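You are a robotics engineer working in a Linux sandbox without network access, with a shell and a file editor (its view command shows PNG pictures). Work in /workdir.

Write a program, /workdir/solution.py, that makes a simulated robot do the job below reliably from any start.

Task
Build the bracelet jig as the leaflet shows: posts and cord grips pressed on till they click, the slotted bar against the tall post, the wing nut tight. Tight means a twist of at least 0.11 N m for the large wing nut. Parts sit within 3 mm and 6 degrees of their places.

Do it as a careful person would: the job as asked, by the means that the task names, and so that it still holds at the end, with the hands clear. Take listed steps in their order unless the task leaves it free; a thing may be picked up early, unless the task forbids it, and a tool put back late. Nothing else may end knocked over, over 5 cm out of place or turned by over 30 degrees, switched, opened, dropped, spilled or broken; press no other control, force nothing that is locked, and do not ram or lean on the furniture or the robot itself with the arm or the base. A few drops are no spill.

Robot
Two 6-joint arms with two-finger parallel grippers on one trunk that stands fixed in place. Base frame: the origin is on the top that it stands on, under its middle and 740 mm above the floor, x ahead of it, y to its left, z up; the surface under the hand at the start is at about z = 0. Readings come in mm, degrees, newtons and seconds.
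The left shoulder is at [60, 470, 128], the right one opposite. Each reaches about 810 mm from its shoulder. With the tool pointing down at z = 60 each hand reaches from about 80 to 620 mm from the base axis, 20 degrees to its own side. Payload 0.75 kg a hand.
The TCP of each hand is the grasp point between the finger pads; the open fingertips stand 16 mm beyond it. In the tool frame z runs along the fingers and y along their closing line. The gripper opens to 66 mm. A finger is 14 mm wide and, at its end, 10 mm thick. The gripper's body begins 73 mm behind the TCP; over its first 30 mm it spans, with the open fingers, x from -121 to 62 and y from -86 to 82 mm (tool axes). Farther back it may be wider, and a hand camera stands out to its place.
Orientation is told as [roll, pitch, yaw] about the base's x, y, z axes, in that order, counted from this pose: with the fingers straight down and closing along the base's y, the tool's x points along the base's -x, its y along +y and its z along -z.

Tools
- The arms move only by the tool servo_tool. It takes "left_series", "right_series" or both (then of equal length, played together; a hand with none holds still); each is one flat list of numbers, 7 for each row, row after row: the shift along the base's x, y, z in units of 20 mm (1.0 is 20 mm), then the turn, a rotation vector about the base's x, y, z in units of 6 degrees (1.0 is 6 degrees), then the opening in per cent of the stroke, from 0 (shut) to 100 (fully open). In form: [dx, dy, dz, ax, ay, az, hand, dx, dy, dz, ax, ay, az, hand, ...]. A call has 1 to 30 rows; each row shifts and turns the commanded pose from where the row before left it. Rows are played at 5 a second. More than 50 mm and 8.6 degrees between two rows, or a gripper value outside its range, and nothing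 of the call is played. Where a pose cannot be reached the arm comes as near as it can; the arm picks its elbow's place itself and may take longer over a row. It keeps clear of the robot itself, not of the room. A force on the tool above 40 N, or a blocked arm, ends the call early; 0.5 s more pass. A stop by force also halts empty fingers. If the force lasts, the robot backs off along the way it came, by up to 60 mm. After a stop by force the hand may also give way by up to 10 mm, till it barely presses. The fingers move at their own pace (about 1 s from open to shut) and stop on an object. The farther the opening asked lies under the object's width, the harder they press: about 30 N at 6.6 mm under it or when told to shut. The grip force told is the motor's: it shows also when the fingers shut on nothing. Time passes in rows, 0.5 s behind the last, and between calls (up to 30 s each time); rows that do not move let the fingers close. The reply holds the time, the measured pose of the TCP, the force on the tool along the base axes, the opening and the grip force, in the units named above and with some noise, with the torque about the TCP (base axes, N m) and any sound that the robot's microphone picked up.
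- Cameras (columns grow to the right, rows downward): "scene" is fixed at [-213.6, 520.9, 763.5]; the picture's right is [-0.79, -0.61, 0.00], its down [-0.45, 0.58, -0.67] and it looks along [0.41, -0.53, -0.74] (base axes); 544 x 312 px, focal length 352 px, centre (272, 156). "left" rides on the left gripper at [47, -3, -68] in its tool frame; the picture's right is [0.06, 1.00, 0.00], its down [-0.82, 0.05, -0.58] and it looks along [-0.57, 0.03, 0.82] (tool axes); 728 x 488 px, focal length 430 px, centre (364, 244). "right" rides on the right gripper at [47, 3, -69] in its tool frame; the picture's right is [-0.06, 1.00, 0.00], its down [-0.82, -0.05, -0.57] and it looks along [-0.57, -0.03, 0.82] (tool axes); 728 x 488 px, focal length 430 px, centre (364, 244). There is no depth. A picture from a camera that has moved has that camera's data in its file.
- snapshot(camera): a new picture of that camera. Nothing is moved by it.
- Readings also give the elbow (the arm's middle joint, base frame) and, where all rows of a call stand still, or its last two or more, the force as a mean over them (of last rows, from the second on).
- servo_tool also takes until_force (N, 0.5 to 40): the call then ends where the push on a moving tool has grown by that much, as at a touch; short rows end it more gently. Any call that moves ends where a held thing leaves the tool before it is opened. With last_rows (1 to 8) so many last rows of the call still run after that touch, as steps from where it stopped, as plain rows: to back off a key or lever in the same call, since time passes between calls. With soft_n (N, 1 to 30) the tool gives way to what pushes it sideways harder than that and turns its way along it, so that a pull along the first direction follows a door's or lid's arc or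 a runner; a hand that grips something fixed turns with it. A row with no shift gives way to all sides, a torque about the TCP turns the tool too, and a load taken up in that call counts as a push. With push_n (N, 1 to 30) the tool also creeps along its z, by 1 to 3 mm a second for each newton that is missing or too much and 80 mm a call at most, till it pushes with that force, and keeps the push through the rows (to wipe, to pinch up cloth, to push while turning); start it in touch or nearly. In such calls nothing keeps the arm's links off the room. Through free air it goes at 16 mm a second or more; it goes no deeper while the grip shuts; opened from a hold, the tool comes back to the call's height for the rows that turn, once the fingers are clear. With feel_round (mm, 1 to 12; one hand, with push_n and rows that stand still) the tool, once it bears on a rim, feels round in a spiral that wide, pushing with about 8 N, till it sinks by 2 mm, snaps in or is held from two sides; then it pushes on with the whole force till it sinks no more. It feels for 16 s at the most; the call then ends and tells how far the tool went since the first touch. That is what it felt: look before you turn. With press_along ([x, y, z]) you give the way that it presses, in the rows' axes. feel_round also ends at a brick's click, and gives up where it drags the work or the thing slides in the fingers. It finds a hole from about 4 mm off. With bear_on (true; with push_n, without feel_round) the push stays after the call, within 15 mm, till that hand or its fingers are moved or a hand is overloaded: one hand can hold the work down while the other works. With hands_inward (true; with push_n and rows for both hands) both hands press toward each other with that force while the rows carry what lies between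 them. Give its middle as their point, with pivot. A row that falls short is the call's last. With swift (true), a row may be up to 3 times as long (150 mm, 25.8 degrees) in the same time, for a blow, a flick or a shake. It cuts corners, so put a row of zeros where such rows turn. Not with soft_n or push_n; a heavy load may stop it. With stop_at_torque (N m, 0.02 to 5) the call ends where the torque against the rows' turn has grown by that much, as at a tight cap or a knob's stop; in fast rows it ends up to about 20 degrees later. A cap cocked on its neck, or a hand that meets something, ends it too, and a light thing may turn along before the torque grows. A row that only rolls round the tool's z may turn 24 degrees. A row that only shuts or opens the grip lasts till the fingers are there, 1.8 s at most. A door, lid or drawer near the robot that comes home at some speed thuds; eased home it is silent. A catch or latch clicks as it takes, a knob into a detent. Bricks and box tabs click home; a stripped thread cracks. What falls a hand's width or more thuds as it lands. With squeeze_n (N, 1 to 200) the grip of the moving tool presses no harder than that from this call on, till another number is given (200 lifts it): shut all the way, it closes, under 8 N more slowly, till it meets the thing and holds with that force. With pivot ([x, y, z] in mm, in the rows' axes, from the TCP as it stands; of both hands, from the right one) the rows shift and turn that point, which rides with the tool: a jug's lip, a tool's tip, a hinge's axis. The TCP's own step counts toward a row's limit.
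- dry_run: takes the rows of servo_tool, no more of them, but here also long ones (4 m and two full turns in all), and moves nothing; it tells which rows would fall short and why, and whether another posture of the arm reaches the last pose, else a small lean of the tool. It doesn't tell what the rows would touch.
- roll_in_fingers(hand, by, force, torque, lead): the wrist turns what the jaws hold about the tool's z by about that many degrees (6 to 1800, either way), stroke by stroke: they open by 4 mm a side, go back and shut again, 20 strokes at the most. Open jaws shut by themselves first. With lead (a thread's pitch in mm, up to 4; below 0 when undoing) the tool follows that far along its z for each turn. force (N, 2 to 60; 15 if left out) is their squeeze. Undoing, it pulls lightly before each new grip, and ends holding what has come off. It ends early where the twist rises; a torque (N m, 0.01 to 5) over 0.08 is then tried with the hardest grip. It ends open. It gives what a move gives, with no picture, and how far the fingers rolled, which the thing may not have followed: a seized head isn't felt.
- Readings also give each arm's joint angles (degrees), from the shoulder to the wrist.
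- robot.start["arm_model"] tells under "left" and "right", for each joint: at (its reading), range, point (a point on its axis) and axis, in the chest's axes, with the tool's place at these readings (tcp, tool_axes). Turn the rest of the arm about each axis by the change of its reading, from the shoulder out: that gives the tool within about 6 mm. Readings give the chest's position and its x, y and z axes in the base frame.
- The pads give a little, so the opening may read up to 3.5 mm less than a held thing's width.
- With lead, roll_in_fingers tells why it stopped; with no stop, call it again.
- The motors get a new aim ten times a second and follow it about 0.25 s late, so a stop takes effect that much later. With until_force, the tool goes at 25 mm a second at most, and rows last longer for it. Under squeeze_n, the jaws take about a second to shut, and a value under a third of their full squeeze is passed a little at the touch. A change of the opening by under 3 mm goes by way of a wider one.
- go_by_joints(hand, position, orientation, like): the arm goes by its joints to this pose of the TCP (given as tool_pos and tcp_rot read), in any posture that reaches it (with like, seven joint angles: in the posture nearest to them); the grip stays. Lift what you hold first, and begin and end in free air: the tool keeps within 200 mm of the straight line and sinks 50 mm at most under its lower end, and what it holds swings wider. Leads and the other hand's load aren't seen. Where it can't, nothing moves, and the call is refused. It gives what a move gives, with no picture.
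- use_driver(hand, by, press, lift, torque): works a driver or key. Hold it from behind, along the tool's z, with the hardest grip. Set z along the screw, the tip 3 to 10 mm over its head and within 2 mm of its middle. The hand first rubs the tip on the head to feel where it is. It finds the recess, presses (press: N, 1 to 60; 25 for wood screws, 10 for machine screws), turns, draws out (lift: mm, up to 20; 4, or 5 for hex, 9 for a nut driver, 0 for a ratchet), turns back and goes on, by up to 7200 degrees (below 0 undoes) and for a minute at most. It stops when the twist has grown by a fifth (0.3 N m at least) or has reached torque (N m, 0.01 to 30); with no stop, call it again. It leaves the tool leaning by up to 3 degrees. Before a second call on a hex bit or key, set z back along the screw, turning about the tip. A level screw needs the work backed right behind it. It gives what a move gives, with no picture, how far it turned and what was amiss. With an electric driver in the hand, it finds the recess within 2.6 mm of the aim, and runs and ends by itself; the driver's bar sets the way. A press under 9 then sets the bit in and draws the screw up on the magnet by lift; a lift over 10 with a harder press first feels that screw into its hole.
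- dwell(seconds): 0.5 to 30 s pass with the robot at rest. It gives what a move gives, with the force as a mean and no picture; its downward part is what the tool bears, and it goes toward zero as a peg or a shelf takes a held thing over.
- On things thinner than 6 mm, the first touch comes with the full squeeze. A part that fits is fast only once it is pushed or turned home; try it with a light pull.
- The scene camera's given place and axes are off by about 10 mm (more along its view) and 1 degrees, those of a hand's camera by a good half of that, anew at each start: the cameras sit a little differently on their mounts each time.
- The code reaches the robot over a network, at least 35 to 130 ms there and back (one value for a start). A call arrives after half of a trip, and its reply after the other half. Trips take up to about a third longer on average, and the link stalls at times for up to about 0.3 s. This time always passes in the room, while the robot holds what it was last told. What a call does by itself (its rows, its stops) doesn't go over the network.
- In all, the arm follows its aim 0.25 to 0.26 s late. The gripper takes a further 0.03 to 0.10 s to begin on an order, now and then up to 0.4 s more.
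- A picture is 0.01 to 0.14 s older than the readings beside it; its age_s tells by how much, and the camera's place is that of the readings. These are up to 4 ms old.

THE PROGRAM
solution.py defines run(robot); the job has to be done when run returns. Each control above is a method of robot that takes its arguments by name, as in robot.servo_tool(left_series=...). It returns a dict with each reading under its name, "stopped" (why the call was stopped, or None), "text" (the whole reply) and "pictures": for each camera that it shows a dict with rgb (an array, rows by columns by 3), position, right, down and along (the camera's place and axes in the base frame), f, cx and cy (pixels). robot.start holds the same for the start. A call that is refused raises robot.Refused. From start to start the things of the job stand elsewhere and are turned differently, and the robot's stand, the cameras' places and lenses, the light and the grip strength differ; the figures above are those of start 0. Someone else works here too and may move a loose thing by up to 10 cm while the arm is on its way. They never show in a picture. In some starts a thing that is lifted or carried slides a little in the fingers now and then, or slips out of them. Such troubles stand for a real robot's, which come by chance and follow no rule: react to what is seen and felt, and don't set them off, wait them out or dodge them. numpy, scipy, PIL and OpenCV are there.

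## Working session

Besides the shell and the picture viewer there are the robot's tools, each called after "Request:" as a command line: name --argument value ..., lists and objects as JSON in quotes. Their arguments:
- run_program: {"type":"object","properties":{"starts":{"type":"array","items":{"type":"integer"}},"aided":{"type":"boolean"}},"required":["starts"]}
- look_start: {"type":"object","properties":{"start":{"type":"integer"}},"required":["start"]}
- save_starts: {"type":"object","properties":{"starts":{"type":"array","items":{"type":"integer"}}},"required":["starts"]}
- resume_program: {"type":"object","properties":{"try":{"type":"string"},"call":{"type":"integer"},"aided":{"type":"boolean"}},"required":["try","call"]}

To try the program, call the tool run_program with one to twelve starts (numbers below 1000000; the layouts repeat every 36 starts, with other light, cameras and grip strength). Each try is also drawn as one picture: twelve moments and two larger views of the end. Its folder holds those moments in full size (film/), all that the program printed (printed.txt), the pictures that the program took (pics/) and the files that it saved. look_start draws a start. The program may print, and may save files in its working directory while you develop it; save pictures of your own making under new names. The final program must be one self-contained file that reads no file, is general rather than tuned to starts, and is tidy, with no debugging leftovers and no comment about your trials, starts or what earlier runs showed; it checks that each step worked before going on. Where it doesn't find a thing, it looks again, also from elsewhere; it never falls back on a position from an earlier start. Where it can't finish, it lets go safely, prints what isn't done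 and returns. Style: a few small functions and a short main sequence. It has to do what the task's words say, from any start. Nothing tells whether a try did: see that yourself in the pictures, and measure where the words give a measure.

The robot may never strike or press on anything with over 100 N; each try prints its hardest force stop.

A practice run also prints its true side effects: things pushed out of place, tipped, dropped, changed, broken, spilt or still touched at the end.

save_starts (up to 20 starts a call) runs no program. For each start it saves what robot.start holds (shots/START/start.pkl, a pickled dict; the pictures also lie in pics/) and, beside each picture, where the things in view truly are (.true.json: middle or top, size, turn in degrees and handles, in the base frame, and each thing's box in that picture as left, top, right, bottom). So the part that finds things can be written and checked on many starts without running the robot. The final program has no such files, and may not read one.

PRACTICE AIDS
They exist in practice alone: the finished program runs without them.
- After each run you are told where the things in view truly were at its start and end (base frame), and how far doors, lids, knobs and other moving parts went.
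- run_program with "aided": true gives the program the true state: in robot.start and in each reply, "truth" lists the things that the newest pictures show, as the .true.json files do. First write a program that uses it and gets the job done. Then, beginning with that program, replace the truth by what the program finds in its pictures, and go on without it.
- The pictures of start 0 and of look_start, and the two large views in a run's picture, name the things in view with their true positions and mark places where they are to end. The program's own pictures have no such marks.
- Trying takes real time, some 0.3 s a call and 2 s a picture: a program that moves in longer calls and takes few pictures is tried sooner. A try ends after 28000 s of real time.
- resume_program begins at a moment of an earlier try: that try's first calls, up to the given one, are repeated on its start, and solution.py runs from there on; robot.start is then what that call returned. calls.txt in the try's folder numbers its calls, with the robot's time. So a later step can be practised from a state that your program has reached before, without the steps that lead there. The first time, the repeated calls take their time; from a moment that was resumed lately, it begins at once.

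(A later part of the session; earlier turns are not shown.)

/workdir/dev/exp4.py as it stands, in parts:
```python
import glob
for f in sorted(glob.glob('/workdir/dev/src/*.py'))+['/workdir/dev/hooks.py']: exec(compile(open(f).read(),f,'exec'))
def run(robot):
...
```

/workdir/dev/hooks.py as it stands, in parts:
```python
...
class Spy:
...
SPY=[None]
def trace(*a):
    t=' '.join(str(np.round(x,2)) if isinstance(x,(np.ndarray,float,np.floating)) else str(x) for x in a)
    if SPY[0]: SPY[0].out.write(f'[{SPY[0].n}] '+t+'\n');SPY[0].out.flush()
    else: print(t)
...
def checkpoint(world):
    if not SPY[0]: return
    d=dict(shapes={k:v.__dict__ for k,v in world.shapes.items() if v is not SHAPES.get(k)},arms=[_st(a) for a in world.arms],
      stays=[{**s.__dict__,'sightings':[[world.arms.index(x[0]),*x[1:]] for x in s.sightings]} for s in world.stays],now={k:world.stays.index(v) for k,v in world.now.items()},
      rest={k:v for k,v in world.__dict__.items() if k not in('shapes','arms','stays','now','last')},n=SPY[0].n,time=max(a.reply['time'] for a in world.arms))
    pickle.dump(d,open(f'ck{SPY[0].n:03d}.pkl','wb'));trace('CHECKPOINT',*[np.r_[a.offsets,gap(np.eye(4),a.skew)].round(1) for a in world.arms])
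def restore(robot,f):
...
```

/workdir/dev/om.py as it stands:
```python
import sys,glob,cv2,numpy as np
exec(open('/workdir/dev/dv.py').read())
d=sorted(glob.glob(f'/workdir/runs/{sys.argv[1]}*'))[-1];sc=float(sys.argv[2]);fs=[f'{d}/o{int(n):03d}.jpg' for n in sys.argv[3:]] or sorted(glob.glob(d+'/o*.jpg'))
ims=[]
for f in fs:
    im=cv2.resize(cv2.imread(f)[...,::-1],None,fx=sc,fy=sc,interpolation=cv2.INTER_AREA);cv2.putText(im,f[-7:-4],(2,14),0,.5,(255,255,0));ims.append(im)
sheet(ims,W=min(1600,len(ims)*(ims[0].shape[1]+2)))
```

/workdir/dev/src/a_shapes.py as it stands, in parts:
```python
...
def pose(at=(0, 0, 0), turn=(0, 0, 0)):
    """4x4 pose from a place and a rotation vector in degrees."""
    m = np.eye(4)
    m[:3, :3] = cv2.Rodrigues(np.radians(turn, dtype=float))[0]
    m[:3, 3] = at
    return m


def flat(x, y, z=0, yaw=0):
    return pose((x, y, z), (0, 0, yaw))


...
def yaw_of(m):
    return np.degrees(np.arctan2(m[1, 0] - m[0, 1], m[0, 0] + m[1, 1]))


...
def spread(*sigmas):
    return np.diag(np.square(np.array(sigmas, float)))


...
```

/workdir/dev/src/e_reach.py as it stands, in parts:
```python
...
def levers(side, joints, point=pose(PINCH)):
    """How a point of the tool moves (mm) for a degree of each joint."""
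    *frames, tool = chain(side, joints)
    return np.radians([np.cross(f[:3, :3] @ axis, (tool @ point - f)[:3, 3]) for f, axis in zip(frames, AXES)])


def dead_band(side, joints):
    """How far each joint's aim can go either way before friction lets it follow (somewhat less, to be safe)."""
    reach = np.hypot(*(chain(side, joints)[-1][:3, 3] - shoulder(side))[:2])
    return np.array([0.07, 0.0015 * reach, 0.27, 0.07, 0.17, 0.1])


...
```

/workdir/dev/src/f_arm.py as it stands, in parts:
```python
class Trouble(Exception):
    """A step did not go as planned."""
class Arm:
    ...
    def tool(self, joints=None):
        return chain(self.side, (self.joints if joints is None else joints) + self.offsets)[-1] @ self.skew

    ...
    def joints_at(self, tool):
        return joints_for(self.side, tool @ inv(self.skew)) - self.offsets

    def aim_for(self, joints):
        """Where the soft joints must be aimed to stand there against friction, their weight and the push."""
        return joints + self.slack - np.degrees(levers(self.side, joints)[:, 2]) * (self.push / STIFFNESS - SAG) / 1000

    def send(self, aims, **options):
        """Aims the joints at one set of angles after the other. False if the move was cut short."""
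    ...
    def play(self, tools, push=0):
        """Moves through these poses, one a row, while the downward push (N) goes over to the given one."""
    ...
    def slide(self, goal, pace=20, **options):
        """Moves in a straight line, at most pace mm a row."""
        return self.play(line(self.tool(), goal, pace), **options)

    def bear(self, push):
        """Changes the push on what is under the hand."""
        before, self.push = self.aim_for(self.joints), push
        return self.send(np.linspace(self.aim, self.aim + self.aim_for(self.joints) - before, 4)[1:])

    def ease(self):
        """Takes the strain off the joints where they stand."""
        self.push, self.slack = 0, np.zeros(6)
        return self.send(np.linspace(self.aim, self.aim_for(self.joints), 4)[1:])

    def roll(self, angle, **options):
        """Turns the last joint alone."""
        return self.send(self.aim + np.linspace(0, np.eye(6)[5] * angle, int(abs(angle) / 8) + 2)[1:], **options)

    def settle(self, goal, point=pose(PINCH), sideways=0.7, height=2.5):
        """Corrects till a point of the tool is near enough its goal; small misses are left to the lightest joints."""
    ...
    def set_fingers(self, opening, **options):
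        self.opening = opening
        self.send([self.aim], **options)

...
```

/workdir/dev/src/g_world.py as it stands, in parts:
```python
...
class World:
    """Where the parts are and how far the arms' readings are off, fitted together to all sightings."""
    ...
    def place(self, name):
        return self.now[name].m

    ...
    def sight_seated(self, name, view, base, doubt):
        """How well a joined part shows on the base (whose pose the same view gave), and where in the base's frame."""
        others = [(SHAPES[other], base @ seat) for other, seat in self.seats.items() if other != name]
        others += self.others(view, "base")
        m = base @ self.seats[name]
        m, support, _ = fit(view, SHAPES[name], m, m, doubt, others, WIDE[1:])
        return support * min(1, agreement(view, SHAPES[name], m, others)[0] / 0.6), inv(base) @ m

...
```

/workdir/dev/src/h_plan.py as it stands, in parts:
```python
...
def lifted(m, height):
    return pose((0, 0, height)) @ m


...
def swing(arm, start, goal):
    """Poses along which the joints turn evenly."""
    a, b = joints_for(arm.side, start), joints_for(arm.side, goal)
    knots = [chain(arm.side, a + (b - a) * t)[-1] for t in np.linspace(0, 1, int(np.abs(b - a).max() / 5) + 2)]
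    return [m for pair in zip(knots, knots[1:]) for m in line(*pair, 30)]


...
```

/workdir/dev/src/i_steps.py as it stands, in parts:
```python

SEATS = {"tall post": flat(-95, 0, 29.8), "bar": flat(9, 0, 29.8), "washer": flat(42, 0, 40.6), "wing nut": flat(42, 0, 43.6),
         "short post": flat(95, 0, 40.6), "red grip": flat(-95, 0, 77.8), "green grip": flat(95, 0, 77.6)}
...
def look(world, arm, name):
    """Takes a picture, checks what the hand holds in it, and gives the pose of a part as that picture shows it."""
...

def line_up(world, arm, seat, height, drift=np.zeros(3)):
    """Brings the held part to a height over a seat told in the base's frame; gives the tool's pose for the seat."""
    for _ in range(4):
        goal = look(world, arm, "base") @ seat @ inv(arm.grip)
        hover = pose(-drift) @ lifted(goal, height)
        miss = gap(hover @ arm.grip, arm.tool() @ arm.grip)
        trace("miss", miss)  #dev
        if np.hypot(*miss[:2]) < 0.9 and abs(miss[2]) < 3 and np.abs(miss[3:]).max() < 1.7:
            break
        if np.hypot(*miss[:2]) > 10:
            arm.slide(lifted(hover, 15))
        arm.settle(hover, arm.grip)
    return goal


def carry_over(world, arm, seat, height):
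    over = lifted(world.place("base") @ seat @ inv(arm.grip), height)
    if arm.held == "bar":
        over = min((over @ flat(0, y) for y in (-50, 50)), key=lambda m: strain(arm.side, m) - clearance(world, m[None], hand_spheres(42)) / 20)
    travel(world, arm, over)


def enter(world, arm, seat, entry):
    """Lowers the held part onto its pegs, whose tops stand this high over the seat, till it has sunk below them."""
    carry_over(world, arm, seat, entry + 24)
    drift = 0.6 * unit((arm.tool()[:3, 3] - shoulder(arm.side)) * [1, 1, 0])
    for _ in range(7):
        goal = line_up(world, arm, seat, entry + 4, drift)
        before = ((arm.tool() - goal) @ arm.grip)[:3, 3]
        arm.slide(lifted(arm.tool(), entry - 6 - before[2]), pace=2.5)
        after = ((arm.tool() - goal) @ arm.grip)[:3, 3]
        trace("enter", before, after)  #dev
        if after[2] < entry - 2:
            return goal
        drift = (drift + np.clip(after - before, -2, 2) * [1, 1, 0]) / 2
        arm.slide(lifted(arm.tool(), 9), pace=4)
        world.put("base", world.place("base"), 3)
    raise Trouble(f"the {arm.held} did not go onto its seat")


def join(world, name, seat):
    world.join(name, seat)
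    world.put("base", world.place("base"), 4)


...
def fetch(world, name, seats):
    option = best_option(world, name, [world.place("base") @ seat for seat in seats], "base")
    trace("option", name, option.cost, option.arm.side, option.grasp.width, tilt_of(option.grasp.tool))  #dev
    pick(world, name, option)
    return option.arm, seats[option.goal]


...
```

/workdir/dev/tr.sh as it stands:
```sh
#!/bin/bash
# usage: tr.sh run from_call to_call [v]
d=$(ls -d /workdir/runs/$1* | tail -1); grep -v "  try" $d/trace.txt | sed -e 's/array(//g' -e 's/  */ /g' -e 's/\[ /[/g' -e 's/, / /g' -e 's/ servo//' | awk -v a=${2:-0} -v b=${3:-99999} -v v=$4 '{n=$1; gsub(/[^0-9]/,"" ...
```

```bash
cd /workdir; python3 - <<'E'
s=open('dev/src/f_arm.py').read()
s=s.replace('''    def roll(self''','''    def dip(self, depth):
        """Lowers the hand by the shoulder alone, so that the play of the other joints cannot lead it astray."""
        turn = np.eye(6)[1] * depth / -levers(self.side, self.joints)[1, 2]
        self.slack[1] = dead_band(self.side, self.joints)[1]
        aim = np.where(turn, self.aim_for(self.joints + turn), self.aim)
        return self.send(np.linspace(self.aim, aim, 6)[1:])

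    def roll(self''')
open('dev/src/f_arm.py','w').write(s)
s=open('dev/src/i_steps.py').read()
a=s.index('def line_up'); b=s.index('def carry_over')
s=s[:a]+'''def line_up(world, arm, seat, height, drop=0):
    """Brings the held part over a seat told in the base's frame, so that a dip by drop leaves it at the given height."""
    for looks in range(5):
        goal = look(world, arm, "base") @ seat @ inv(arm.grip)
        lever = levers(arm.side, arm.joints, arm.grip)[1]
        hover = pose(lever / lever[2] * drop) @ lifted(goal, height)
        miss = gap(hover @ arm.grip, arm.tool() @ arm.grip)
        trace("miss", miss)  #dev
        if np.hypot(*miss[:2]) < 0.7 + 0.1 * looks and -2.5 < miss[2] < 3.5 and np.abs(miss[3:]).max() < 2:
            break
        if np.hypot(*miss[:2]) > 10:
            arm.slide(lifted(hover, 15))
        arm.settle(hover, arm.grip)
        arm.ease()
    return goal


'''+s[b:]
a=s.index('def enter'); b=s.index('def join')
s=s[:a]+'''def enter(world, arm, seat, entry, depth=2):
    """Lowers the held part onto its pegs, whose tops stand this high over the seat, till it has sunk below them."""
    carry_over(world, arm, seat, entry + 24)
    for _ in range(7):
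        goal = line_up(world, arm, seat, entry, 5)
        before = ((arm.tool() - goal) @ arm.grip)[:3, 3]
        arm.dip(before[2] - entry + 6)
        after = ((arm.tool() - goal) @ arm.grip)[:3, 3]
        trace("enter", before, after)  #dev
        if after[2] < entry - depth and (depth or np.hypot(*after[:2]) < 1.2):
            return goal
        arm.dip(-8)
        world.put("base", world.place("base"), 3)
    raise Trouble(f"the {arm.held} did not go onto its seat")


'''+s[b:]
open('dev/src/i_steps.py','w').write(s)
s=open('dev/src/f_arm.py').read()
s=s.replace("self.slack[1] = dead_band(self.side, self.joints)[1]","self.slack[1] = np.sign(depth) * dead_band(self.side, self.joints)[1]")
open('dev/src/f_arm.py','w').write(s)
E
cat > solution.py <<'E'
import glob
for f in sorted(glob.glob('/workdir/dev/src/*.py'))+['/workdir/dev/hooks.py']: exec(compile(open(f).read(),f,'exec'))
def run(robot):
    robot=SPY[0]=Spy(robot);world=restore(robot,'/workdir/runs/027_start10/ck099.pkl');n='wing nut'
    world.seats={'base':np.eye(4),**{k:SEATS[k] for k in ('tall post','bar','washer')}}
    G=pose((0,0,10),(0,0,90))@DOWN@inv(pose((0.5,0,10)))
    GRASPS[n]=[Grasp(flat(0,0,0,f)@G,33) for f in (0,180)]
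    arm,seat=fetch(world,n,[SEATS[n]@flat(0,0,0,y) for y in range(0,360,30)])
    seat=seat@flat(0,0,0,arm.joints_at(world.place('base')@seat@inv(arm.grip))[5]+90)
    try: enter(world,arm,seat,10,20)
    except Trouble: pass
    enter(world,arm,seat,10,0);h=7
    for k in range(24):
        arm.bear(5 if h>1 else 9);ok=arm.roll(180,stop_at_torque=.15);rel=inv(world.place('base')@SEATS[n])@arm.tool()@inv(G);trace('z',k,rel[:3,3],arm.joints,arm.reply['right_torque'])
        if not ok: break
        arm.bear(0);arm.set_fingers(48);arm.roll(-180)
        arm.held=None;world.join(n,SEATS[n]@flat(0,0,h,yaw_of(rel)));world.put('base',world.place('base'),5);m=look(world,arm,'base')
        sc,st=world.sight_seated(n,world.last.view,world.last.m,spread(.3,.3,2,.5,.5,12));trace('nut',sc,gap(world.seats[n],st),st[2,3]-43.6)
        if sc<.6: return
        h=st[2,3]-43.6-.5
        goal=min([m@SEATS[n]@flat(0,0,max(h+1,1),yaw_of(st)+f)@G for f in (0,180)],key=lambda g:abs(arm.joints_at(g)[5]+90))
        arm.settle(goal,pose((0,0,10)),sideways=1,height=2.5);trace('m',gap(goal,arm.tool()))
        arm.set_fingers(0);trace('m w',arm.width)
        if k==9: checkpoint(world)
    checkpoint(world);arm.ease();arm.bear(10)
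    for k in range(25): arm.roll(3)
    arm.ease();arm.set_fingers(48);arm.held=None;arm.slide(lifted(arm.tool(),40));world.put('base',world.place('base'),10);look(world,arm,'base')
E
```

```text
(no output)
```

Request:
resume_program --try "027_start10" --call 99 --aided true

```text
start 10: the program crashed; ended at 278 s after 77 calls; force stops 0; side effects: jk nut is still touched; picture: runs/035_start10/film.png
truly, at the start (base frame, mm): ruled jig base middle [243.0, -13.0, 27.0], turned -1.0 degrees; slotted jig bar middle [204.0, 145.0, 12.0], turned -88.0 degrees; nylon washer middle [225.0, -134.0, 18.0], turned -68.0 degrees; tall jig post middle [117.0, -225.0, 29.0], turned 122.0 degrees; large wing nut middle [308.0, -196.0, 8.0], turned 71.0 degrees; short jig post middle [40.0, 188.0, 23.0], turned 82.0 degrees; cord grip middle [103.0, 266.0, 12.0], turned -48.0 degrees; cord grip middle [207.0, -305.0, 12.0], turned 116.0 degrees; jig leaflet middle [502.0, 138.0, 133.0], turned -96.0 degrees; hardware rest middle [235.0, -159.0, 8.0], turned -68.0 degrees; masking tape roll middle [570.0, 450.0, 12.0], turned -90.0 degrees
truly, at the end (base frame, mm): ruled jig base middle [251.0, -22.0, 48.0], turned 3.0 degrees; slotted jig bar middle [260.0, -20.0, 65.0], turned 3.0 degrees; nylon washer middle [289.0, -19.0, 71.0], turned -119.0 degrees; tall jig post middle [152.0, -24.0, 62.0], turned 2.0 degrees; large wing nut middle [286.0, -17.0, 86.0], turned 60.0 degrees; short jig post middle [40.0, 188.0, 23.0], turned 82.0 degrees; cord grip middle [103.0, 266.0, 12.0], turned -48.0 degrees; cord grip middle [207.0, -305.0, 12.0], turned 116.0 degrees; hardware rest middle [232.0, -161.0, 8.0], turned -72.0 degrees;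 jig leaflet middle [502.0, 138.0, 133.0], turned -96.0 degrees; sealed paste pot middle [550.0, 550.0, 42.0], turned -90.0 degrees; masking tape roll middle [570.0, 450.0, 12.0], turned -90.0 degrees
Traceback (most recent call last):
  File "solution.py", line 12, in run
    enter(world,arm,seat,10,0);h=7
    ~~~~~^^^^^^^^^^^^^^^^^^^^^
  File "/workdir/dev/src/i_steps.py", line 97, in enter
    goal = line_up(world, arm, seat, entry, 5)
  File "/workdir/dev/src/i_steps.py", line 72, in line_up
    goal = look(world, arm, "base") @ seat @ inv(arm.grip)
           ~~~~^^^^^^^^^^^^^^^^^^^^
  File "/workdir/dev/src/i_steps.py", line 42, in look
    raise Trouble(f"the {name} is not where it was")
<run_path>.Trouble: the base is not where it was
```

```bash
cd /workdir/dev; ./tr.sh 035 | grep -E "\] nut|stopped|heard|CHECK|enter" | cut -c1-230 | sed -e 's/ruledjigba//'; ./tr.sh 035 0 999 v | tail -38 | cut -c1-200 | sed -e 's/d\[[^]]*\] ->//'
```

```text
[124] enter [0.13 -0.12 15.93] [-0.22 -0.84 4.43]
[162] enter [-0.06 0.27 14.95] [-2.06 -1.86 3.91]
 #153 r n1  [284.9 -12.4 83.0] [-3.5 -20.6 156.5] F[8.8 10.9 -0.4] Tz0.12 w32.1 
 #154 r n1  [285.2 -13.8 82.4] [-3.3 -20.6 156.5] F[5.1 8.6 -2.4] Tz-0.15 w32.1 
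 #155 r n1  [285.2 -13.9 82.5] [-3.3 -20.6 156.5] F[7.5 8.8 -2.1] Tz0.0 w32.1 
 #156 r n1  [284.8 -13.7 82.6] [-3.3 -20.5 156.5] F[3.6 6.0 -2.7] Tz-0.01 w32.1 
 #157 r n3  [284.4 -13.4 82.4] [-3.4 -20.6 156.6] F[1.4 2.7 -0.7] Tz0.05 w32.1 
[158] held wing nut 0.81 [0.15 -1.29 0.19 -6.45 -0.35 0.53]
[158] look base ([0.73 0.47]) [1.37 -1.98 4.89 -1.27 -1.99 1.76]))
[158] truth ruledjigba:[244,-18,33]y2t3z[0,66] largewingn:[284,-15,66]y59t3z[58,75]
[158] left [0.82 -1.42 4.04 -1.29 -1.91 1.19]
[158] miss [-0.22 -0.72 -3.08 -6.32 -0.05 -0.17]
 #159 r n2  [286.4 -15.0 80.4] [-3.4 -26.9 157.0] F[-8.1 -11.3 -1.7] Tz-0.09 w32.1 
 #160 r n1  [286.5 -14.2 85.6] [-4.0 -26.9 157.1] F[9.5 10.2 -2.9] Tz0.1 w32.1 
 #161 r n3  [286.0 -14.2 85.4] [-4.1 -27.0 157.1] F[-0.7 0.6 -0.7] Tz-0.01 w32.1 
 #162 r n5  [284.5 -15.8 74.2] [-2.4 -27.6 156.5] F[-6.4 -9.4 3.9] Tz-0.02 w32.1 
[162] enter [-0.06 0.27 14.95] [-2.06 -1.86 3.91]
 #163 r n5  [285.1 -15.8 76.5] [-2.6 -27.5 156.8] F[6.7 9.5 -4.5] Tz0.04 w32.1 
[164] held wing nut 0.86 [-0.08 -1.14 0.11 -6.3 0.15 0.34]
[164] look base ([0.7  0.48]) [0.97 -4.27 0.49 -1.95 -0.56 1.2 ]))
[164] truth ruledjigba:[241,-20,29]y3t2z[0,58] largewingn:[283,-17,61]y60t2z[52,69]
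[164] left [-0.02 -0.6 0.46 -1.56 -0.45 0.12]
[164] miss [-1.29 1.63 -8.39 -5.47 1.4 -0.35]
 #165 r n1  [291.7 -16.5 85.1] [-5.6 -32.0 158.3] F[3.3 4.4 -2.9] Tz-0.11 w31.9 
 #166 r n1  [287.8 -16.6 86.4] [-5.1 -32.5 158.5] F[-0.5 0.0 -3.2] Tz-0.11 w31.9 
 #167 r n1  [288.3 -15.9 88.8] [-5.3 -32.5 158.8] F[-6.9 -7.3 -3.1] Tz-0.11 w31.9 
 #168 r n1  [287.8 -18.1 84.5] [-4.8 -32.8 158.0] F[2.1 2.5 2.7] Tz0.12 w31.9 
 #169 r n1  [287.8 -18.5 81.4] [-4.4 -32.9 157.8] F[-5.8 -8.1 0.2] Tz0.03 w31.9 
 #170 r n1  [290.0 -15.9 85.0] [-5.3 -32.7 158.3] F[-6.6 -10.1 -2.5] Tz-0.01 w31.9 
 #171 r n1  [289.9 -15.8 86.1] [-5.3 -32.5 158.6] F[-7.8 -10.9 -2.4] Tz-0.22 w31.9 
 #172 r n1  [288.8 -16.9 87.4] [-4.8 -32.7 158.7] F[-7.7 -10.2 -1.6] Tz-0.17 w31.9 
 #173 r n3  [287.8 -17.3 87.9] [-4.6 -33.0 158.8] F[-7.7 -9.9 -2.9] Tz-0.13 w31.9 
[174] held wing nut 0.81 [0.1 -2.47 0.6 -8.99 -0.39 0.78]
[174] look base ([0.06 0.46]) [-1.12 -0.96 0.65 -0.03 0.23 1.93]))
[174] truth ruledjigba:[246,-23,38]y4t6z[0,76] largewingn:[285,-18,73]y61t6z[64,82]
[174] travel right [289.79 -23.75 96.25] 18
 #175 r n4  [290.7 -17.0 100.6] [-5.4 -41.7 157.7] F[1.5 1.1 2.3] Tz0.18 w31.9 
[176] held wing nut 0.74 [0.08 -2.35 -0.01 -12.06 -0.63 0.75]
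[176] look base ([0.28 0.52]) [-8.59 5.4  1.32 -0.31 -0.46 2.93]))
[176] truth ruledjigba:[251,-22,48]y3t13z[0,96] largewingn:[286,-17,86]y60t13z[77,96]
```

```bash
cd /workdir; ./dev/tr.sh 035 122 126 v | cut -c1-170; sed -i '/try: enter/d; /except Trouble: pass/d; s/enter(world,arm,seat,10,0)/enter(world,arm,seat,10,1.5)/' solution.py
```

```text
 #122 r n3 d[1.8 0.4 0.2] -> [279.8 -12.0 86.3] [-2.0 -2.6 155.3] F[-4.3 -8.8 -2.4] Tz-0.04 w32.1 
[123] held wing nut 0.9 [0.04 0.05 -0.12 -0.08 -0.12 -0.06]
[123] look base ([0.84 0.44]) [0.29 0.04 -1.05 0.08 -0.74 -0.13]))
[123] truth ruledjigba:[242,-15,27]y0t0z[0,54] largewingn:[283,-15,69]y59t2z[61,78]
[123] left [0.28 0.04 -0.91 0.07 -0.65 -0.12]
[123] miss [-0.67 -0.23 0.93 -0.3 0.17 -0.24]
 #124 r n5 d[-0.7 -1.4 -19.2] -> [279.8 -12.2 74.7] [-0.7 -2.8 155.4] F[-5.9 -11.0 3.3] Tz-0.02 w32.1 
[124] enter [0.13 -0.12 15.93] [-0.22 -0.84 4.43]
 #125 r n5 d[0.8 1.5 20.2] -> [280.0 -12.1 75.0] [-0.8 -2.7 155.4] F[0.9 2.3 -5.7] Tz0.0 w32.1 
[126] held wing nut 0.91 [0.2 -0.79 0.83 -2.57 -0.88 0.28]
[126] look base ([0.83 0.46]) [0.6  -1.19 -0.23 -0.89 -0.85 -0.33]))
[126] truth ruledjigba:[242,-16,27]y-1t1z[0,54] largewingn:[284,-16,58]y59t1z[50,67]
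[126] left [0.26 -0.22 -0.2 -0.7 -0.69 -0.09]
[126] miss [-0.35 -0.55 -9.54 -2.68 0.41 0.46]
```

Request:
resume_program --try "027_start10" --call 99 --aided true

```text
start 10: the program crashed; ended at 489 s after 165 calls; force stops 0; side effects: none; picture: runs/036_start10/film.png
truly, at the start (base frame, mm): ruled jig base middle [243.0, -13.0, 27.0], turned -1.0 degrees; slotted jig bar middle [204.0, 145.0, 12.0], turned -88.0 degrees; nylon washer middle [225.0, -134.0, 18.0], turned -68.0 degrees; tall jig post middle [117.0, -225.0, 29.0], turned 122.0 degrees; large wing nut middle [308.0, -196.0, 8.0], turned 71.0 degrees; short jig post middle [40.0, 188.0, 23.0], turned 82.0 degrees; cord grip middle [103.0, 266.0, 12.0], turned -48.0 degrees; cord grip middle [207.0, -305.0, 12.0], turned 116.0 degrees; jig leaflet middle [502.0, 138.0, 133.0], turned -96.0 degrees; hardware rest middle [235.0, -159.0, 8.0], turned -68.0 degrees; masking tape roll middle [570.0, 450.0, 12.0], turned -90.0 degrees
truly, at the end (base frame, mm): ruled jig base middle [315.0, 0.0, 27.0], turned -157.0 degrees; slotted jig bar middle [304.0, -4.0, 41.0], turned -157.0 degrees; nylon washer middle [277.0, -16.0, 42.0], turned 81.0 degrees; tall jig post middle [402.0, 38.0, 59.0], turned -158.0 degrees; large wing nut middle [276.0, -17.0, 52.0], turned -117.0 degrees; short jig post middle [40.0, 188.0, 23.0], turned 82.0 degrees; cord grip middle [103.0, 266.0, 12.0], turned -48.0 degrees; cord grip middle [207.0, -305.0, 12.0], turned 116.0 degrees; hardware rest middle [232.0, -161.0, 8.0], turned -72.0 degrees; jig leaflet middle [519.0, 135.0, 133.0], turned -92.0 degrees; sealed paste pot middle [550.0, 550.0, 42.0], turned -90.0 degrees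; masking tape roll middle [570.0, 450.0, 12.0], turned -90.0 degrees
Traceback (most recent call last):
  File "solution.py", line 15, in run
    arm.held=None;world.join(n,SEATS[n]@flat(0,0,h,yaw_of(rel)));world.put('base',world.place('base'),5);m=look(world,arm,'base')
                                                                                                           ~~~~^^^^^^^^^^^^^^^^^^
  File "/workdir/dev/src/i_steps.py", line 42, in look
    raise Trouble(f"the {name} is not where it was")
<run_path>.Trouble: the base is not where it was
```

```bash
cd /workdir/dev; ./tr.sh 036 | grep -E "\] nut|stopped|heard|CHECK|enter" | cut -c1-230 | sed -e 's/ruledjigba//'; ./tr.sh 036 0 999 v | tail -38 | cut -c1-200 | sed -e 's/d\[[^]]*\] ->//'
```

```text
[133] enter [0.32 0.54 14.93] [-0.28 -0.88 5.45]
[139] nut 0.83 [0.08 -0.28 -1.03 0.79 -0.11 -0.44] 5.97
[152] nut 0.85 [-0.2 0.33 -1.37 0.66 0.39 10.37] 4.09
[161] nut 0.86 [-0.01 0.39 0.11 0.56 0.36 15.38] 3.7
[169] nut 0.85 [-0.02 0.39 0.32 0.57 0.25 -0.54] 3.52
[182] nut 0.89 [-0.08 0.33 0.26 0.45 0.26 0.24] 3.28
[194] nut 0.88 [-0.03 0.17 0.02 0.33 0.26 0.36] 2.8
[207] nut 0.89 [0.03 0.2 0.04 0.4 0.13 0.4 ] 2.34
[216] nut 0.87 [0.03 0.16 -0.04 0.38 0.13 0.38] 1.79
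[224] nut 0.84 [0.08 0.14 -0.04 0.37 0.19 -0.31] 1.26
[231] nut 0.85 [0.02 0.25 0.03 0.36 0.21 0.39] 0.79
[237] CHECKPOINT [-0.5 0.4 -0.6 0.4 0. 4.6 -0.1 -0.1 0. 0.1 -0.3 0.2] [-0.2 0.2 0.2 -1.1 1.1 6.5 0. -0.1 -0.1 -0.2 -0.7 0.3]
[243] nut 0.84 [-0.11 0.19 -0.1 0.2 0.18 0.69] 0.19
[253] nut 0.81 [-0.14 0.15 -0.11 0.08 0.22 0.49] -0.42
 #240 r n3  [278.1 -14.7 67.7] [2.5 -0.8 -22.8] F[3.4 6.8 -0.2] Tz0.07 w32.1 
 #241 r n1  [278.2 -14.5 67.9] [2.6 -0.8 -22.8] F[2.8 5.1 -1.1] Tz0.02 w47.9 
 #242 r n23  [277.2 -13.3 71.6] [-2.8 0.1 157.2] F[-1.0 -2.2 -2.2] Tz-0.03 w47.9 
[243] look base ([0.86 0.64]) [-1.29 0.12 -0.33 -0.16 -0.12 -0.94]))
[243] truth ruledjigba:[245,2,27]y-28t0z[0,54]
[243] left [0.08 -0.04 -0.24 -0.12 -0.09 -0.03]
[243] nut 0.84 [-0.11 0.19 -0.1 0.2 0.18 0.69] 0.19
 #244 r n1  [276.5 -13.2 64.0] [-1.4 -0.2 157.7] F[-5.8 -10.7 -1.0] Tz0.01 w47.9 
 #245 r n1  [275.6 -13.7 65.6] [-1.3 -0.4 157.0] F[4.3 7.1 -3.9] Tz-0.03 w47.9 
 #246 r n1  [276.7 -14.1 65.9] [-1.3 -0.4 157.0] F[3.2 9.1 -3.5] Tz0.01 w47.9 
[246] m [0.01 0.08 1.26 -0.43 -0.13 0.2 ]
 #247 r n1  [276.7 -14.1 66.7] [-1.4 -0.4 157.0] F[5.1 10.1 -0.1] Tz0.0 w32.1 
[247] m w 32.1
 #248 r n3  [276.6 -14.1 66.4] [-1.4 -0.5 156.9] F[-2.6 -4.8 1.4] Tz0.03 w32.1 
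 #249 r n23 d[-0. 0. 0.] {'stop_at_torque': 0.15} -> [277.0 -16.4 65.2] [1.8 -0.2 -22.9] F[1.3 1.3 5.5] Tz0.04 w32.1 
[249] z 11 [0.94 -1.9 -0.96] [64.48 31.84 -15.1 -0.12 71.46 87.41] [-0.1 0.13 0.04]
 #250 r n3  [277.1 -16.4 65.5] [1.8 -0.2 -23.2] F[-0.3 -0.9 -0.3] Tz0.03 w32.1 
 #251 r n1  [277.2 -16.2 66.0] [1.8 -0.2 -23.2] F[0.1 -0.4 -4.4] Tz0.04 w47.9 
 #252 r n23  [277.4 -14.0 70.4] [-2.2 -0.6 156.5] F[1.4 3.8 -1.4] Tz0.01 w47.9 
[253] look base ([0.85 0.64]) [0.14 -1.95 0.1  -0.49 -0.03 -0.35]))
[253] truth ruledjigba:[244,0,27]y-28t0z[0,54]
[253] left [-0.01 -0.16 0.08 -0.38 -0.02 -0.01]
[253] nut 0.81 [-0.14 0.15 -0.11 0.08 0.22 0.49] -0.42
 #254 r n1  [277.6 -16.1 70.1] [-1.7 0.0 157.7] F[1.6 2.2 1.5] Tz-0.02 w47.9 
 #255 r n1  [276.3 -16.5 63.4] [-1.3 -0.2 157.2] F[0.3 1.0 4.7] Tz0.0 w47.9 
 #256 r n1  [275.6 -16.1 64.2] [-1.3 -0.2 157.4] F[0.1 -0.3 -6.2] Tz0.03 w47.9 
 #257 r n1  [276.1 -15.4 67.4] [-1.3 -0.2 157.4] F[-0.5 0.4 -5.5] Tz0.01 w47.9 
[257] m [-0.04 -0.49 -0.17 -0.3 0.06 -0.13]
 #258 r n1  [276.4 -15.0 68.4] [-1.4 -0.3 157.0] F[1.4 2.1 -0.3] Tz0.0 w32.0 
[258] m w 32.0
 #259 r n3  [275.9 -14.8 68.4] [-1.4 -0.4 157.0] F[-1.8 -3.9 -0.3] Tz0.03 w32.0 
 #260 r n23 d[0. -0. 0.] {'stop_at_torque': 0.15} -> [272.3 -15.3 67.1] [1.6 -0.2 -21.9] F[-5.5 -11.4 0.1] Tz0.15 w32.0 
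[260] z 12 [-3.78 -1.1 0.88] [65.02 31.66 -15.18 -0.12 71.91 86.95] [0.3 -0.12 0.15]
 #261 r n3  [273.1 -13.9 69.3] [1.9 -0.1 -22.6] F[-2.3 -3.3 0.0] Tz0.0 w32.0 
 #262 r n1  [273.7 -13.7 70.0] [2.0 -0.1 -22.8] F[0.6 1.5 -3.7] Tz0.03 w48.0 
 #263 r n23  [274.5 -13.0 74.5] [-2.1 -0.4 156.9] F[0.8 0.6 -0.4] Tz-0.01 w48.0 
[264] look base ([0.22 0.66]) [-3.49 -11.29 0.22 0.06 -0.03 17.19]))
[264] truth ruledjigba:[315,0,27]y-157t0z[0,54]
```

```bash
cd /workdir; python3 - <<'E'
s=open('dev/src/f_arm.py').read()
a=s.index('    def bear'); b=s.index('    def dip')
s=s[:a]+'''    def bear(self, push):
        """Pushes down on what is under the hand; with no push, the joints are left to stand by their friction."""
        self.push, self.slack = push, np.eye(6)[1] * dead_band(self.side, self.joints) * np.sign(push)
        return self.send(np.linspace(self.aim, self.aim_for(self.joints), 4)[1:])

'''+s[b:]
open('dev/src/f_arm.py','w').write(s)
s=open('dev/src/i_steps.py').read()
s=s.replace("arm.ease()","arm.bear(0)").replace("if after[2] < entry - depth and (depth or np.hypot(*after[:2]) < 1.2):","if after[2] < entry - depth:")
open('dev/src/i_steps.py','w').write(s)
E
cat > solution.py <<'E'
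import glob
for f in sorted(glob.glob('/workdir/dev/src/*.py'))+['/workdir/dev/hooks.py']: exec(compile(open(f).read(),f,'exec'))
def run(robot):
    robot=SPY[0]=Spy(robot);world=restore(robot,'/workdir/runs/027_start10/ck099.pkl');n='wing nut'
    world.seats={'base':np.eye(4),**{k:SEATS[k] for k in ('tall post','bar','washer')}}
    G=pose((0,0,10),(0,0,90))@DOWN@inv(pose((1,0,10)));H=pose((0,0,9))@DOWN@inv(pose((0.5,0,10)))
    GRASPS[n]=[Grasp(flat(0,0,0,f)@G,33) for f in (0,180)]
    arm,seat=fetch(world,n,[SEATS[n]@flat(0,0,0,y) for y in range(0,360,30)])
    seat=seat@flat(0,0,0,arm.joints_at(world.place('base')@seat@inv(arm.grip))[5]+90)
    enter(world,arm,seat,10,1.5);h=7;arm.roll(90,stop_at_torque=.1);g=G;fine=0
    for k in range(24):
        rel=inv(world.place('base')@SEATS[n])@arm.tool()@inv(g);trace('z',k,rel[:3,3],arm.joints,arm.reply['right_torque'],arm.width)
        arm.bear(0);arm.set_fingers(48);arm.roll(-90-arm.joints[5]);g=H
        arm.held=None;world.join(n,SEATS[n]@flat(0,0,h,yaw_of(rel)));world.put('base',world.place('base'),5);m=look(world,arm,'base')
        sc,st=world.sight_seated(n,world.last.view,world.last.m,spread(.3,.3,2,.5,.5,12));trace('nut',sc,gap(world.seats[n],st),st[2,3]-43.6,yaw_of(st),yaw_of(m))
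        if sc<.6 or fine==2: return
        h=st[2,3]-43.6-.5
        goal=min([m@SEATS[n]@flat(0,0,max(h+1,.5),yaw_of(st)+f)@H for f in (0,180)],key=lambda g:abs(arm.joints_at(g)[5]+70))
        arm.settle(goal,pose((0,0,10)),sideways=1,height=1.6);trace('m',gap(goal,arm.tool()))
        arm.set_fingers(0);trace('m w',arm.width)
        if fine:
            checkpoint(world);arm.bear(16);fine=2
            for k in range(20): arm.roll(3)
        else:
            arm.bear(10);fine=not arm.roll(180,stop_at_torque=.08)
E
```

```text
(no output)
```

Request:
resume_program --try "027_start10" --call 99 --aided true

```text
start 10: the program ran to its end; ended at 528 s after 175 calls; force stops 0; side effects: none; picture: runs/037_start10/film.png
truly, at the start (base frame, mm): ruled jig base middle [243.0, -13.0, 27.0], turned -1.0 degrees; slotted jig bar middle [204.0, 145.0, 12.0], turned -88.0 degrees; nylon washer middle [225.0, -134.0, 18.0], turned -68.0 degrees; tall jig post middle [117.0, -225.0, 29.0], turned 122.0 degrees; large wing nut middle [308.0, -196.0, 8.0], turned 71.0 degrees; short jig post middle [40.0, 188.0, 23.0], turned 82.0 degrees; cord grip middle [103.0, 266.0, 12.0], turned -48.0 degrees; cord grip middle [207.0, -305.0, 12.0], turned 116.0 degrees; jig leaflet middle [502.0, 138.0, 133.0], turned -96.0 degrees; hardware rest middle [235.0, -159.0, 8.0], turned -68.0 degrees; masking tape roll middle [570.0, 450.0, 12.0], turned -90.0 degrees
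truly, at the end (base frame, mm): ruled jig base middle [245.0, -11.0, 27.0], turned -6.0 degrees; slotted jig bar middle [257.0, -12.0, 41.0], turned -6.0 degrees; nylon washer middle [286.0, -15.0, 42.0], turned -131.0 degrees; tall jig post middle [151.0, -1.0, 59.0], turned -7.0 degrees; large wing nut middle [287.0, -15.0, 52.0], turned 21.0 degrees; short jig post middle [40.0, 188.0, 23.0], turned 82.0 degrees; cord grip middle [103.0, 266.0, 12.0], turned -48.0 degrees; cord grip middle [207.0, -305.0, 12.0], turned 116.0 degrees; hardware rest middle [232.0, -161.0, 8.0], turned -72.0 degrees; jig leaflet middle [502.0, 138.0, 133.0], turned -96.0 degrees; sealed paste pot middle [550.0, 550.0, 42.0], turned -90.0 degrees; masking tape roll middle [570.0, 450.0, 12.0], turned -90.0 degrees
```

```bash
cd /workdir/dev; ./tr.sh 037 | grep -E "\] nut|\] z|stopped|heard|enter" | cut -c1-230 | sed -e 's/ruledjigba//'; ./tr.sh 037 0 999 v | tail -34 | cut -c1-200 | sed -e 's/d\[[^]]*\] ->//'
```

```text
[117] enter [0.48 0.27 16.33] [0.63 0.06 5.21]
[118] z 0 [-0.15 -0.55 4.92] [63.58 33.81 -19.78 2.38 75.64 -2.22] [0.37 -0.04 0.02] 32.1
[122] nut 0.87 [0.27 0.09 -2.16 -0.16 0.34 0.39] 4.84 -30.29 -1.58
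[132] z 1 [0.93 -1.14 3.92] [64.41 33.26 -18.43 -0.09 74.17 89.23] [0.05 -0.13 0.06] 11.9
[136] nut 0.85 [0.21 0.14 -0.18 -0.35 -0.11 0.72] 4.16 -29.12 -2.12
[144] z 2 [0.71 2.99 2.77] [64.48 33.68 -18.95 -0.09 73.96 89.4 ] [0.01 0.07 0.0] 11.8
[148] nut 0.81 [0.22 0.16 0.08 -0.52 0.27 2.86] 3.74 -26.54 -1.41
[153] z 3 [-0.62 0.29 1.62] [64.49 33.5 -18.4 0.13 73.31 85.35] [-0.39 0.05 0.05] 12.3
[157] nut 0.82 [-0.05 0.03 -0.09 -0.49 0.37 0.82] 3.15 -25.31 -1.49
[162] z 4 [-2.12 0.5 0.93] [64.46 33.46 -18.27 0.28 73.32 83.59] [-0.41 0.05 0.1] 12.2
[166] nut 0.8 [-0.11 0.06 -0.07 -0.55 0.17 0.37] 2.59 -23.98 -1.32
[172] z 5 [-0.8 1.4 3.59] [64.53 33.5 -18.9 -0.1 73.87 82.45] [-0.47 0.09 0.08] 11.4
[176] nut 0.82 [0.02 0.03 -0.06 -0.45 0.21 0.46] 2.03 -22.75 -1.34
[180] z 6 [-1.55 0.26 -0.22] [64.28 33.71 -18.51 0.45 73.35 80.96] [0.02 -0.19 0.05] 11.9
[184] nut 0.81 [-0.02 -0.1 0.25 -0.35 0.3 0.64] 1.78 -21.45 -1.46
[188] z 7 [-1.04 1.54 0.09] [64.63 34. -19.05 -0.29 73.68 80.5 ] [-0.38 0.19 0.01] 11.8
[192] nut 0.83 [-0.12 0.03 -0.14 -0.55 0.2 0.72] 1.14 -20.25 -1.11
[197] z 8 [-1.89 -0.9 0.39] [64.35 33.76 -18.73 0.14 73.77 78.81] [-0.41 0.09 0.04] 11.9
[201] nut 0.84 [-0.02 0.09 -0.19 -0.44 0.39 0.57] 0.45 -19.45 -1.71
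[206] z 9 [-0.31 0.16 -0.49] [64.28 33.35 -17.86 0.06 72.69 78.75] [-0.32 0.13 0.02] 11.8
[210] nut 0.83 [-0.17 0.07 0. -0.33 0.35 -0.05] -0.05 -19.45 -1.56
[215] z 10 [-1.34 0.83 -0.4 ] [64.42 33.6 -18.35 -0.1 73.2 78.64] [-0.28 0.01 0.06] 11.8
[219] nut 0.79 [-0.08 0.1 0.02 -0.49 0.42 0.16] -0.52 -19.09 -1.57
[227] z 11 [0.12 1.1 -1.93] [64.37 33.83 -18.45 -0.19 72.95 78.82] [-0.25 0.2 0.01] 12.1
[231] nut 0.81 [0.03 0.07 0.08 -0.58 0.19 0.13] -0.94 -19.31 -1.41
 #236 r n23 d[-0. 0. 0.] {'stop_at_torque': 0.08} -> [282.3 -9.0 66.5] [1.2 -1.5 25.0] F[-4.2 -8.6 0.2] Tz-0.06 w10.8 stopped in row 19 (right hand): the torque grew by the amount asked; the commanded pose is now the measured one
[236] z 12 [0.07 -0.1 -0.05] [64.26 33.51 -18.26 -0.02 72.83 39.25] [0.33 -0.01 -0.06] 10.8
[240] nut 0.61 [-0.1 0.01 0.1 0.15 -0.07 -4.32] -1.34 15.49 -1.4
[270] z 13 [0.46 3.31 5.81] [63.92 35.57 -23. 1.33 77.77 -78.37] [-0.37 0.09 0.14] 0.0
[274] nut 0.58 [0.12 0.07 -0.04 -0.15 0.14 8.3 ] -1.88 145.01 -5.85
 #248 r n1  [281.8 -7.7 75.8] [-1.2 0.9 -159.3] F[2.9 4.9 -3.6] Tz0.0 w47.8 
[248] m [1.35 -1.83 -8.87 -0.66 -0.52 0.04]
 #249 r n1  [281.5 -7.7 76.3] [-1.2 1.0 -159.2] F[1.6 1.5 -3.9] Tz0.0 w0.0 
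[249] m w 0.0
[249] CHECKPOINT [-0.5 0.3 -0.5 0.4 0. 4.6 -0.1 -0.1 0. 0.1 -0.4 0.2] [-0.2 0.3 0.1 -1.2 1.1 6.4 0. -0.1 -0.1 -0.2 -0.7 0.3]
 #250 r n3  [280.0 -8.8 72.7] [1.0 -1.2 -158.7] F[-3.1 -8.2 14.2] Tz0.03 w0.0 
 #251 r n1  [280.1 -8.8 72.3] [1.2 -1.3 -160.7] F[-3.7 -9.8 14.3] Tz0.13 w0.0 
 #252 r n1  [280.3 -8.5 72.0] [1.3 -1.4 -163.6] F[0.2 -0.1 17.4] Tz0.18 w0.0 
 #253 r n1  [280.2 -8.0 72.1] [1.0 -1.1 -166.2] F[-2.5 -6.4 14.6] Tz0.25 w0.0 
 #254 r n1  [280.3 -7.9 72.1] [1.1 -1.1 -169.0] F[-3.1 -7.3 14.2] Tz0.26 w0.0 
 #255 r n1  [280.4 -7.9 72.1] [1.2 -1.0 -172.1] F[-3.5 -7.8 14.4] Tz0.26 w0.0 
 #256 r n1  [280.5 -7.8 72.1] [1.2 -1.0 -174.7] F[-4.6 -7.2 14.5] Tz0.28 w0.0 
 #257 r n1  [281.2 -8.0 72.2] [1.2 -1.2 -178.6] F[-1.2 -2.0 17.6] Tz0.18 w0.0 
 #258 r n1  [281.4 -8.2 72.2] [1.3 -1.3 178.7] F[-3.7 -9.4 15.1] Tz0.19 w0.0 
 #259 r n1  [281.6 -8.2 72.2] [1.4 -1.2 175.7] F[1.0 2.0 19.0] Tz0.21 w0.0 
 #260 r n1  [282.2 -8.4 72.1] [1.3 -1.4 172.5] F[-1.3 -3.1 16.6] Tz0.19 w0.0 
 #261 r n1  [282.4 -8.4 72.0] [1.4 -1.3 169.7] F[0.1 -2.4 15.6] Tz0.25 w0.0 
 #262 r n1  [282.5 -7.9 72.0] [1.3 -1.2 167.1] F[2.7 1.5 17.6] Tz0.29 w0.0 
 #263 r n1  [282.7 -7.7 72.0] [1.4 -1.1 164.2] F[-3.1 -8.5 14.9] Tz0.32 w0.0 
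 #264 r n1  [282.8 -7.7 72.0] [1.4 -1.2 161.4] F[0.3 -1.3 14.9] Tz0.34 w0.0 
 #265 r n1  [282.7 -7.1 72.1] [1.2 -1.1 158.3] F[-0.2 -2.2 13.5] Tz0.35 w0.0 
 #266 r n1  [282.8 -7.1 72.1] [1.2 -1.0 155.6] F[3.2 4.2 17.3] Tz0.36 w0.0 
 #267 r n1  [282.6 -6.4 72.2] [1.1 -1.0 150.8] F[1.1 0.1 15.8] Tz0.11 w0.0 
 #268 r n1  [282.5 -6.0 72.3] [1.1 -1.1 148.0] F[4.1 8.3 18.2] Tz0.19 w0.0 
 #269 r n1  [282.4 -5.8 72.2] [0.8 -1.1 145.3] F[5.5 10.9 16.4] Tz0.17 w0.0 
 #270 r n1  [282.3 -5.5 72.2] [0.6 -1.2 142.0] F[4.7 11.1 16.2] Tz0.14 w0.0 
[270] z 13 [0.46 3.31 5.81] [63.92 35.57 -23. 1.33 77.77 -78.37] [-0.37 0.09 0.14] 0.0
 #271 r n3  [282.3 -3.2 80.9] [1.8 -2.3 142.5] F[-5.3 -9.6 -1.6] Tz0.0 w0.0 
 #272 r n1  [283.0 -3.0 82.8] [1.7 -2.2 142.5] F[-5.4 -12.5 -2.2] Tz-0.03 w48.3 
 #273 r n2  [283.2 -2.8 82.9] [1.5 -2.5 152.7] F[-6.2 -12.9 -1.6] Tz-0.02 w48.3 
[274] look base ([0.77 0.56]) [-0.13 1.57 0.01 -0.16 0.67 -4.64]))
[274] truth ruledjigba:[245,-11,27]y-6t0z[0,54]
[274] left [-0.15 0.01 0.01 -0.11 0.5 -0.14]
[274] nut 0.58 [0.12 0.07 -0.04 -0.15 0.14 8.3 ] -1.88 145.01 -5.85
```

```bash
cd /workdir/dev; ./tr.sh 037 236 248 v | cut -c1-170;  python3 om.py 037 0.7 231 240 274
```

```text
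 #236 r n23 d[-0. 0. 0.] {'stop_at_torque': 0.08} -> [282.3 -9.0 66.5] [1.2 -1.5 25.0] F[-4.2 -8.6 0.2] Tz-0.06 w10.8 stopped in row 19 (right hand): the torque grew by t
[236] z 12 [0.07 -0.1 -0.05] [64.26 33.51 -18.26 -0.02 72.83 39.25] [0.33 -0.01 -0.06] 10.8
 #237 r n3 d[1.3 2.8 8.6] -> [282.5 -8.9 67.0] [1.2 -1.5 25.2] F[-0.4 -0.1 0.0] Tz0.02 w10.8 
 #238 r n1 d[-0. -0. 0.] -> [282.9 -8.6 67.9] [1.3 -1.6 25.2] F[-0.4 -1.0 -3.5] Tz0.01 w47.8 
 #239 r n17 d[-0. 0. 0.] -> [284.1 -7.1 77.2] [-1.1 -1.1 154.0] F[-4.8 -9.8 -0.5] Tz-0.04 w47.8 
[240] look base ([0.77 0.57]) [-0.54 -0.59 -0.23 0.05 -0.12 0.02]))
[240] truth ruledjigba:[244,-13,27]y-1t0z[0,54]
[240] left [0.07 -0.01 -0.17 0.04 -0.09 -0. ]
[240] nut 0.61 [-0.1 0.01 0.1 0.15 -0.07 -4.32] -1.34 15.49 -1.4
 #241 r n8 d[-3.6 -0.1 7. ] -> [280.9 -8.1 73.4] [-0.4 1.1 -159.1] F[0.3 0.5 -4.7] Tz-0.03 w47.8 
 #242 r n1 d[1.6 -0.6 2.1] -> [281.0 -7.0 74.2] [-1.0 1.0 -159.0] F[3.5 5.2 -2.6] Tz-0.01 w47.8 
 #243 r n1 d[1.2 -0.6 0. ] -> [282.1 -7.8 74.5] [-1.3 0.7 -159.3] F[3.3 5.8 -3.7] Tz0.06 w47.8 
 #244 r n1 d[-0.8 0.4 -0. ] -> [282.1 -7.8 74.8] [-1.3 0.7 -159.3] F[1.0 3.7 -3.6] Tz0.04 w47.8 
 #245 r n1 d[-0. 0. -0.] -> [282.9 -8.4 75.2] [-1.1 0.9 -159.3] F[1.0 2.8 -3.1] Tz-0.04 w47.8 
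 #246 r n1 d[-1.3 0.6 0. ] -> [281.8 -7.8 75.3] [-1.2 0.9 -159.3] F[5.0 8.3 -2.6] Tz0.03 w47.8 
 #247 r n1 d[1.3 -0.6 0. ] -> [281.8 -7.7 75.6] [-1.2 0.9 -159.3] F[2.6 6.1 -2.7] Tz-0.02 w47.8 
 #248 r n1 d[0.2 -0.1 0. ] -> [281.8 -7.7 75.8] [-1.2 0.9 -159.3] F[2.9 4.9 -3.6] Tz0.0 w47.8 
[248] m [1.35 -1.83 -8.87 -0.66 -0.52 0.04]
```

View /workdir/dev/m.png

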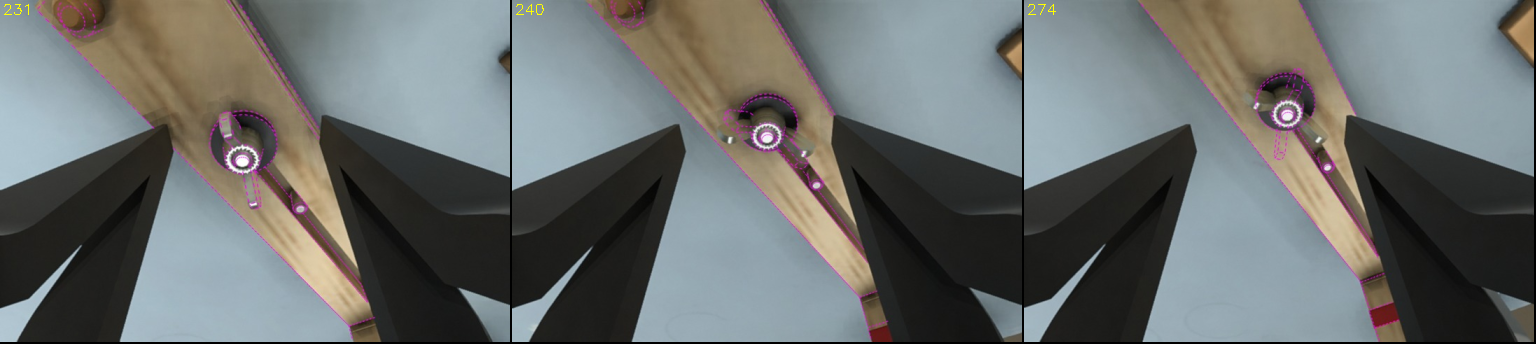

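```bash
cd /workdir; cat > solution.py <<'E'
import glob
for f in sorted(glob.glob('/workdir/dev/src/*.py'))+['/workdir/dev/hooks.py']: exec(compile(open(f).read(),f,'exec'))
def run(robot):
    robot=SPY[0]=Spy(robot);world=World([Arm(robot,s) for s in SIDES]);arm=world.arms[1]
    def shake(t):
        arm.roll(60);arm.roll(-60);trace('S',t,arm.tool()[:3,3],arm.aim-arm.aim_for(arm.joints))
    g=flat(280,-100,150,90)@DOWN
    arm.play(swing(arm,arm.tool(),g));arm.bear(0);shake('eased');shake('again')
    for k in range(2):
        ok=arm.roll(60,stop_at_torque=.02);trace('S stop',ok,arm.tool()[:3,3]);shake('after stop');shake('again')
        arm.play(swing(arm,arm.tool(),g));arm.bear(0);shake('eased')
    ok=arm.send([arm.joints_at(lifted(g,-30))],until_force=.5);trace('S force',ok,arm.tool()[:3,3]);shake('after force');shake('again')
    arm.play(swing(arm,arm.tool(),g));arm.bear(0);shake('eased')
    ok=arm.roll(220);trace('S limit',ok,arm.tool()[:3,3]);arm.roll(-100);shake('after limit');shake('again')
    arm.play(swing(arm,arm.tool(),g));arm.bear(0);shake('eased')
E
```

```text
(no output)
```

Request:
run_program --starts '[10]'

```text
start 10: the program ran to its end; ended at 102 s after 43 calls; force stops 0; side effects: none; picture: runs/038_start10/film.png
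truly, at the start (base frame, mm): ruled jig base middle [243.0, -13.0, 27.0], turned -1.0 degrees; slotted jig bar middle [204.0, 145.0, 12.0], turned -88.0 degrees; nylon washer middle [225.0, -134.0, 18.0], turned -68.0 degrees; tall jig post middle [117.0, -225.0, 29.0], turned 122.0 degrees; large wing nut middle [308.0, -196.0, 8.0], turned 71.0 degrees; short jig post middle [40.0, 188.0, 23.0], turned 82.0 degrees; cord grip middle [103.0, 266.0, 12.0], turned -48.0 degrees; cord grip middle [207.0, -305.0, 12.0], turned 116.0 degrees; jig leaflet middle [502.0, 138.0, 133.0], turned -96.0 degrees; hardware rest middle [235.0, -159.0, 8.0], turned -68.0 degrees; masking tape roll middle [570.0, 450.0, 12.0], turned -90.0 degrees
truly, at the end (base frame, mm): ruled jig base middle [243.0, -13.0, 27.0], turned -1.0 degrees; slotted jig bar middle [204.0, 145.0, 12.0], turned -88.0 degrees; nylon washer middle [225.0, -134.0, 18.0], turned -68.0 degrees; tall jig post middle [117.0, -225.0, 29.0], turned 122.0 degrees; short jig post middle [40.0, 188.0, 23.0], turned 82.0 degrees; cord grip middle [103.0, 266.0, 12.0], turned -48.0 degrees; cord grip middle [207.0, -305.0, 12.0], turned 116.0 degrees; hardware rest middle [235.0, -159.0, 8.0], turned -68.0 degrees; jig leaflet middle [502.0, 138.0, 133.0], turned -96.0 degrees; masking tape roll middle [570.0, 450.0, 12.0], turned -90.0 degrees
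```

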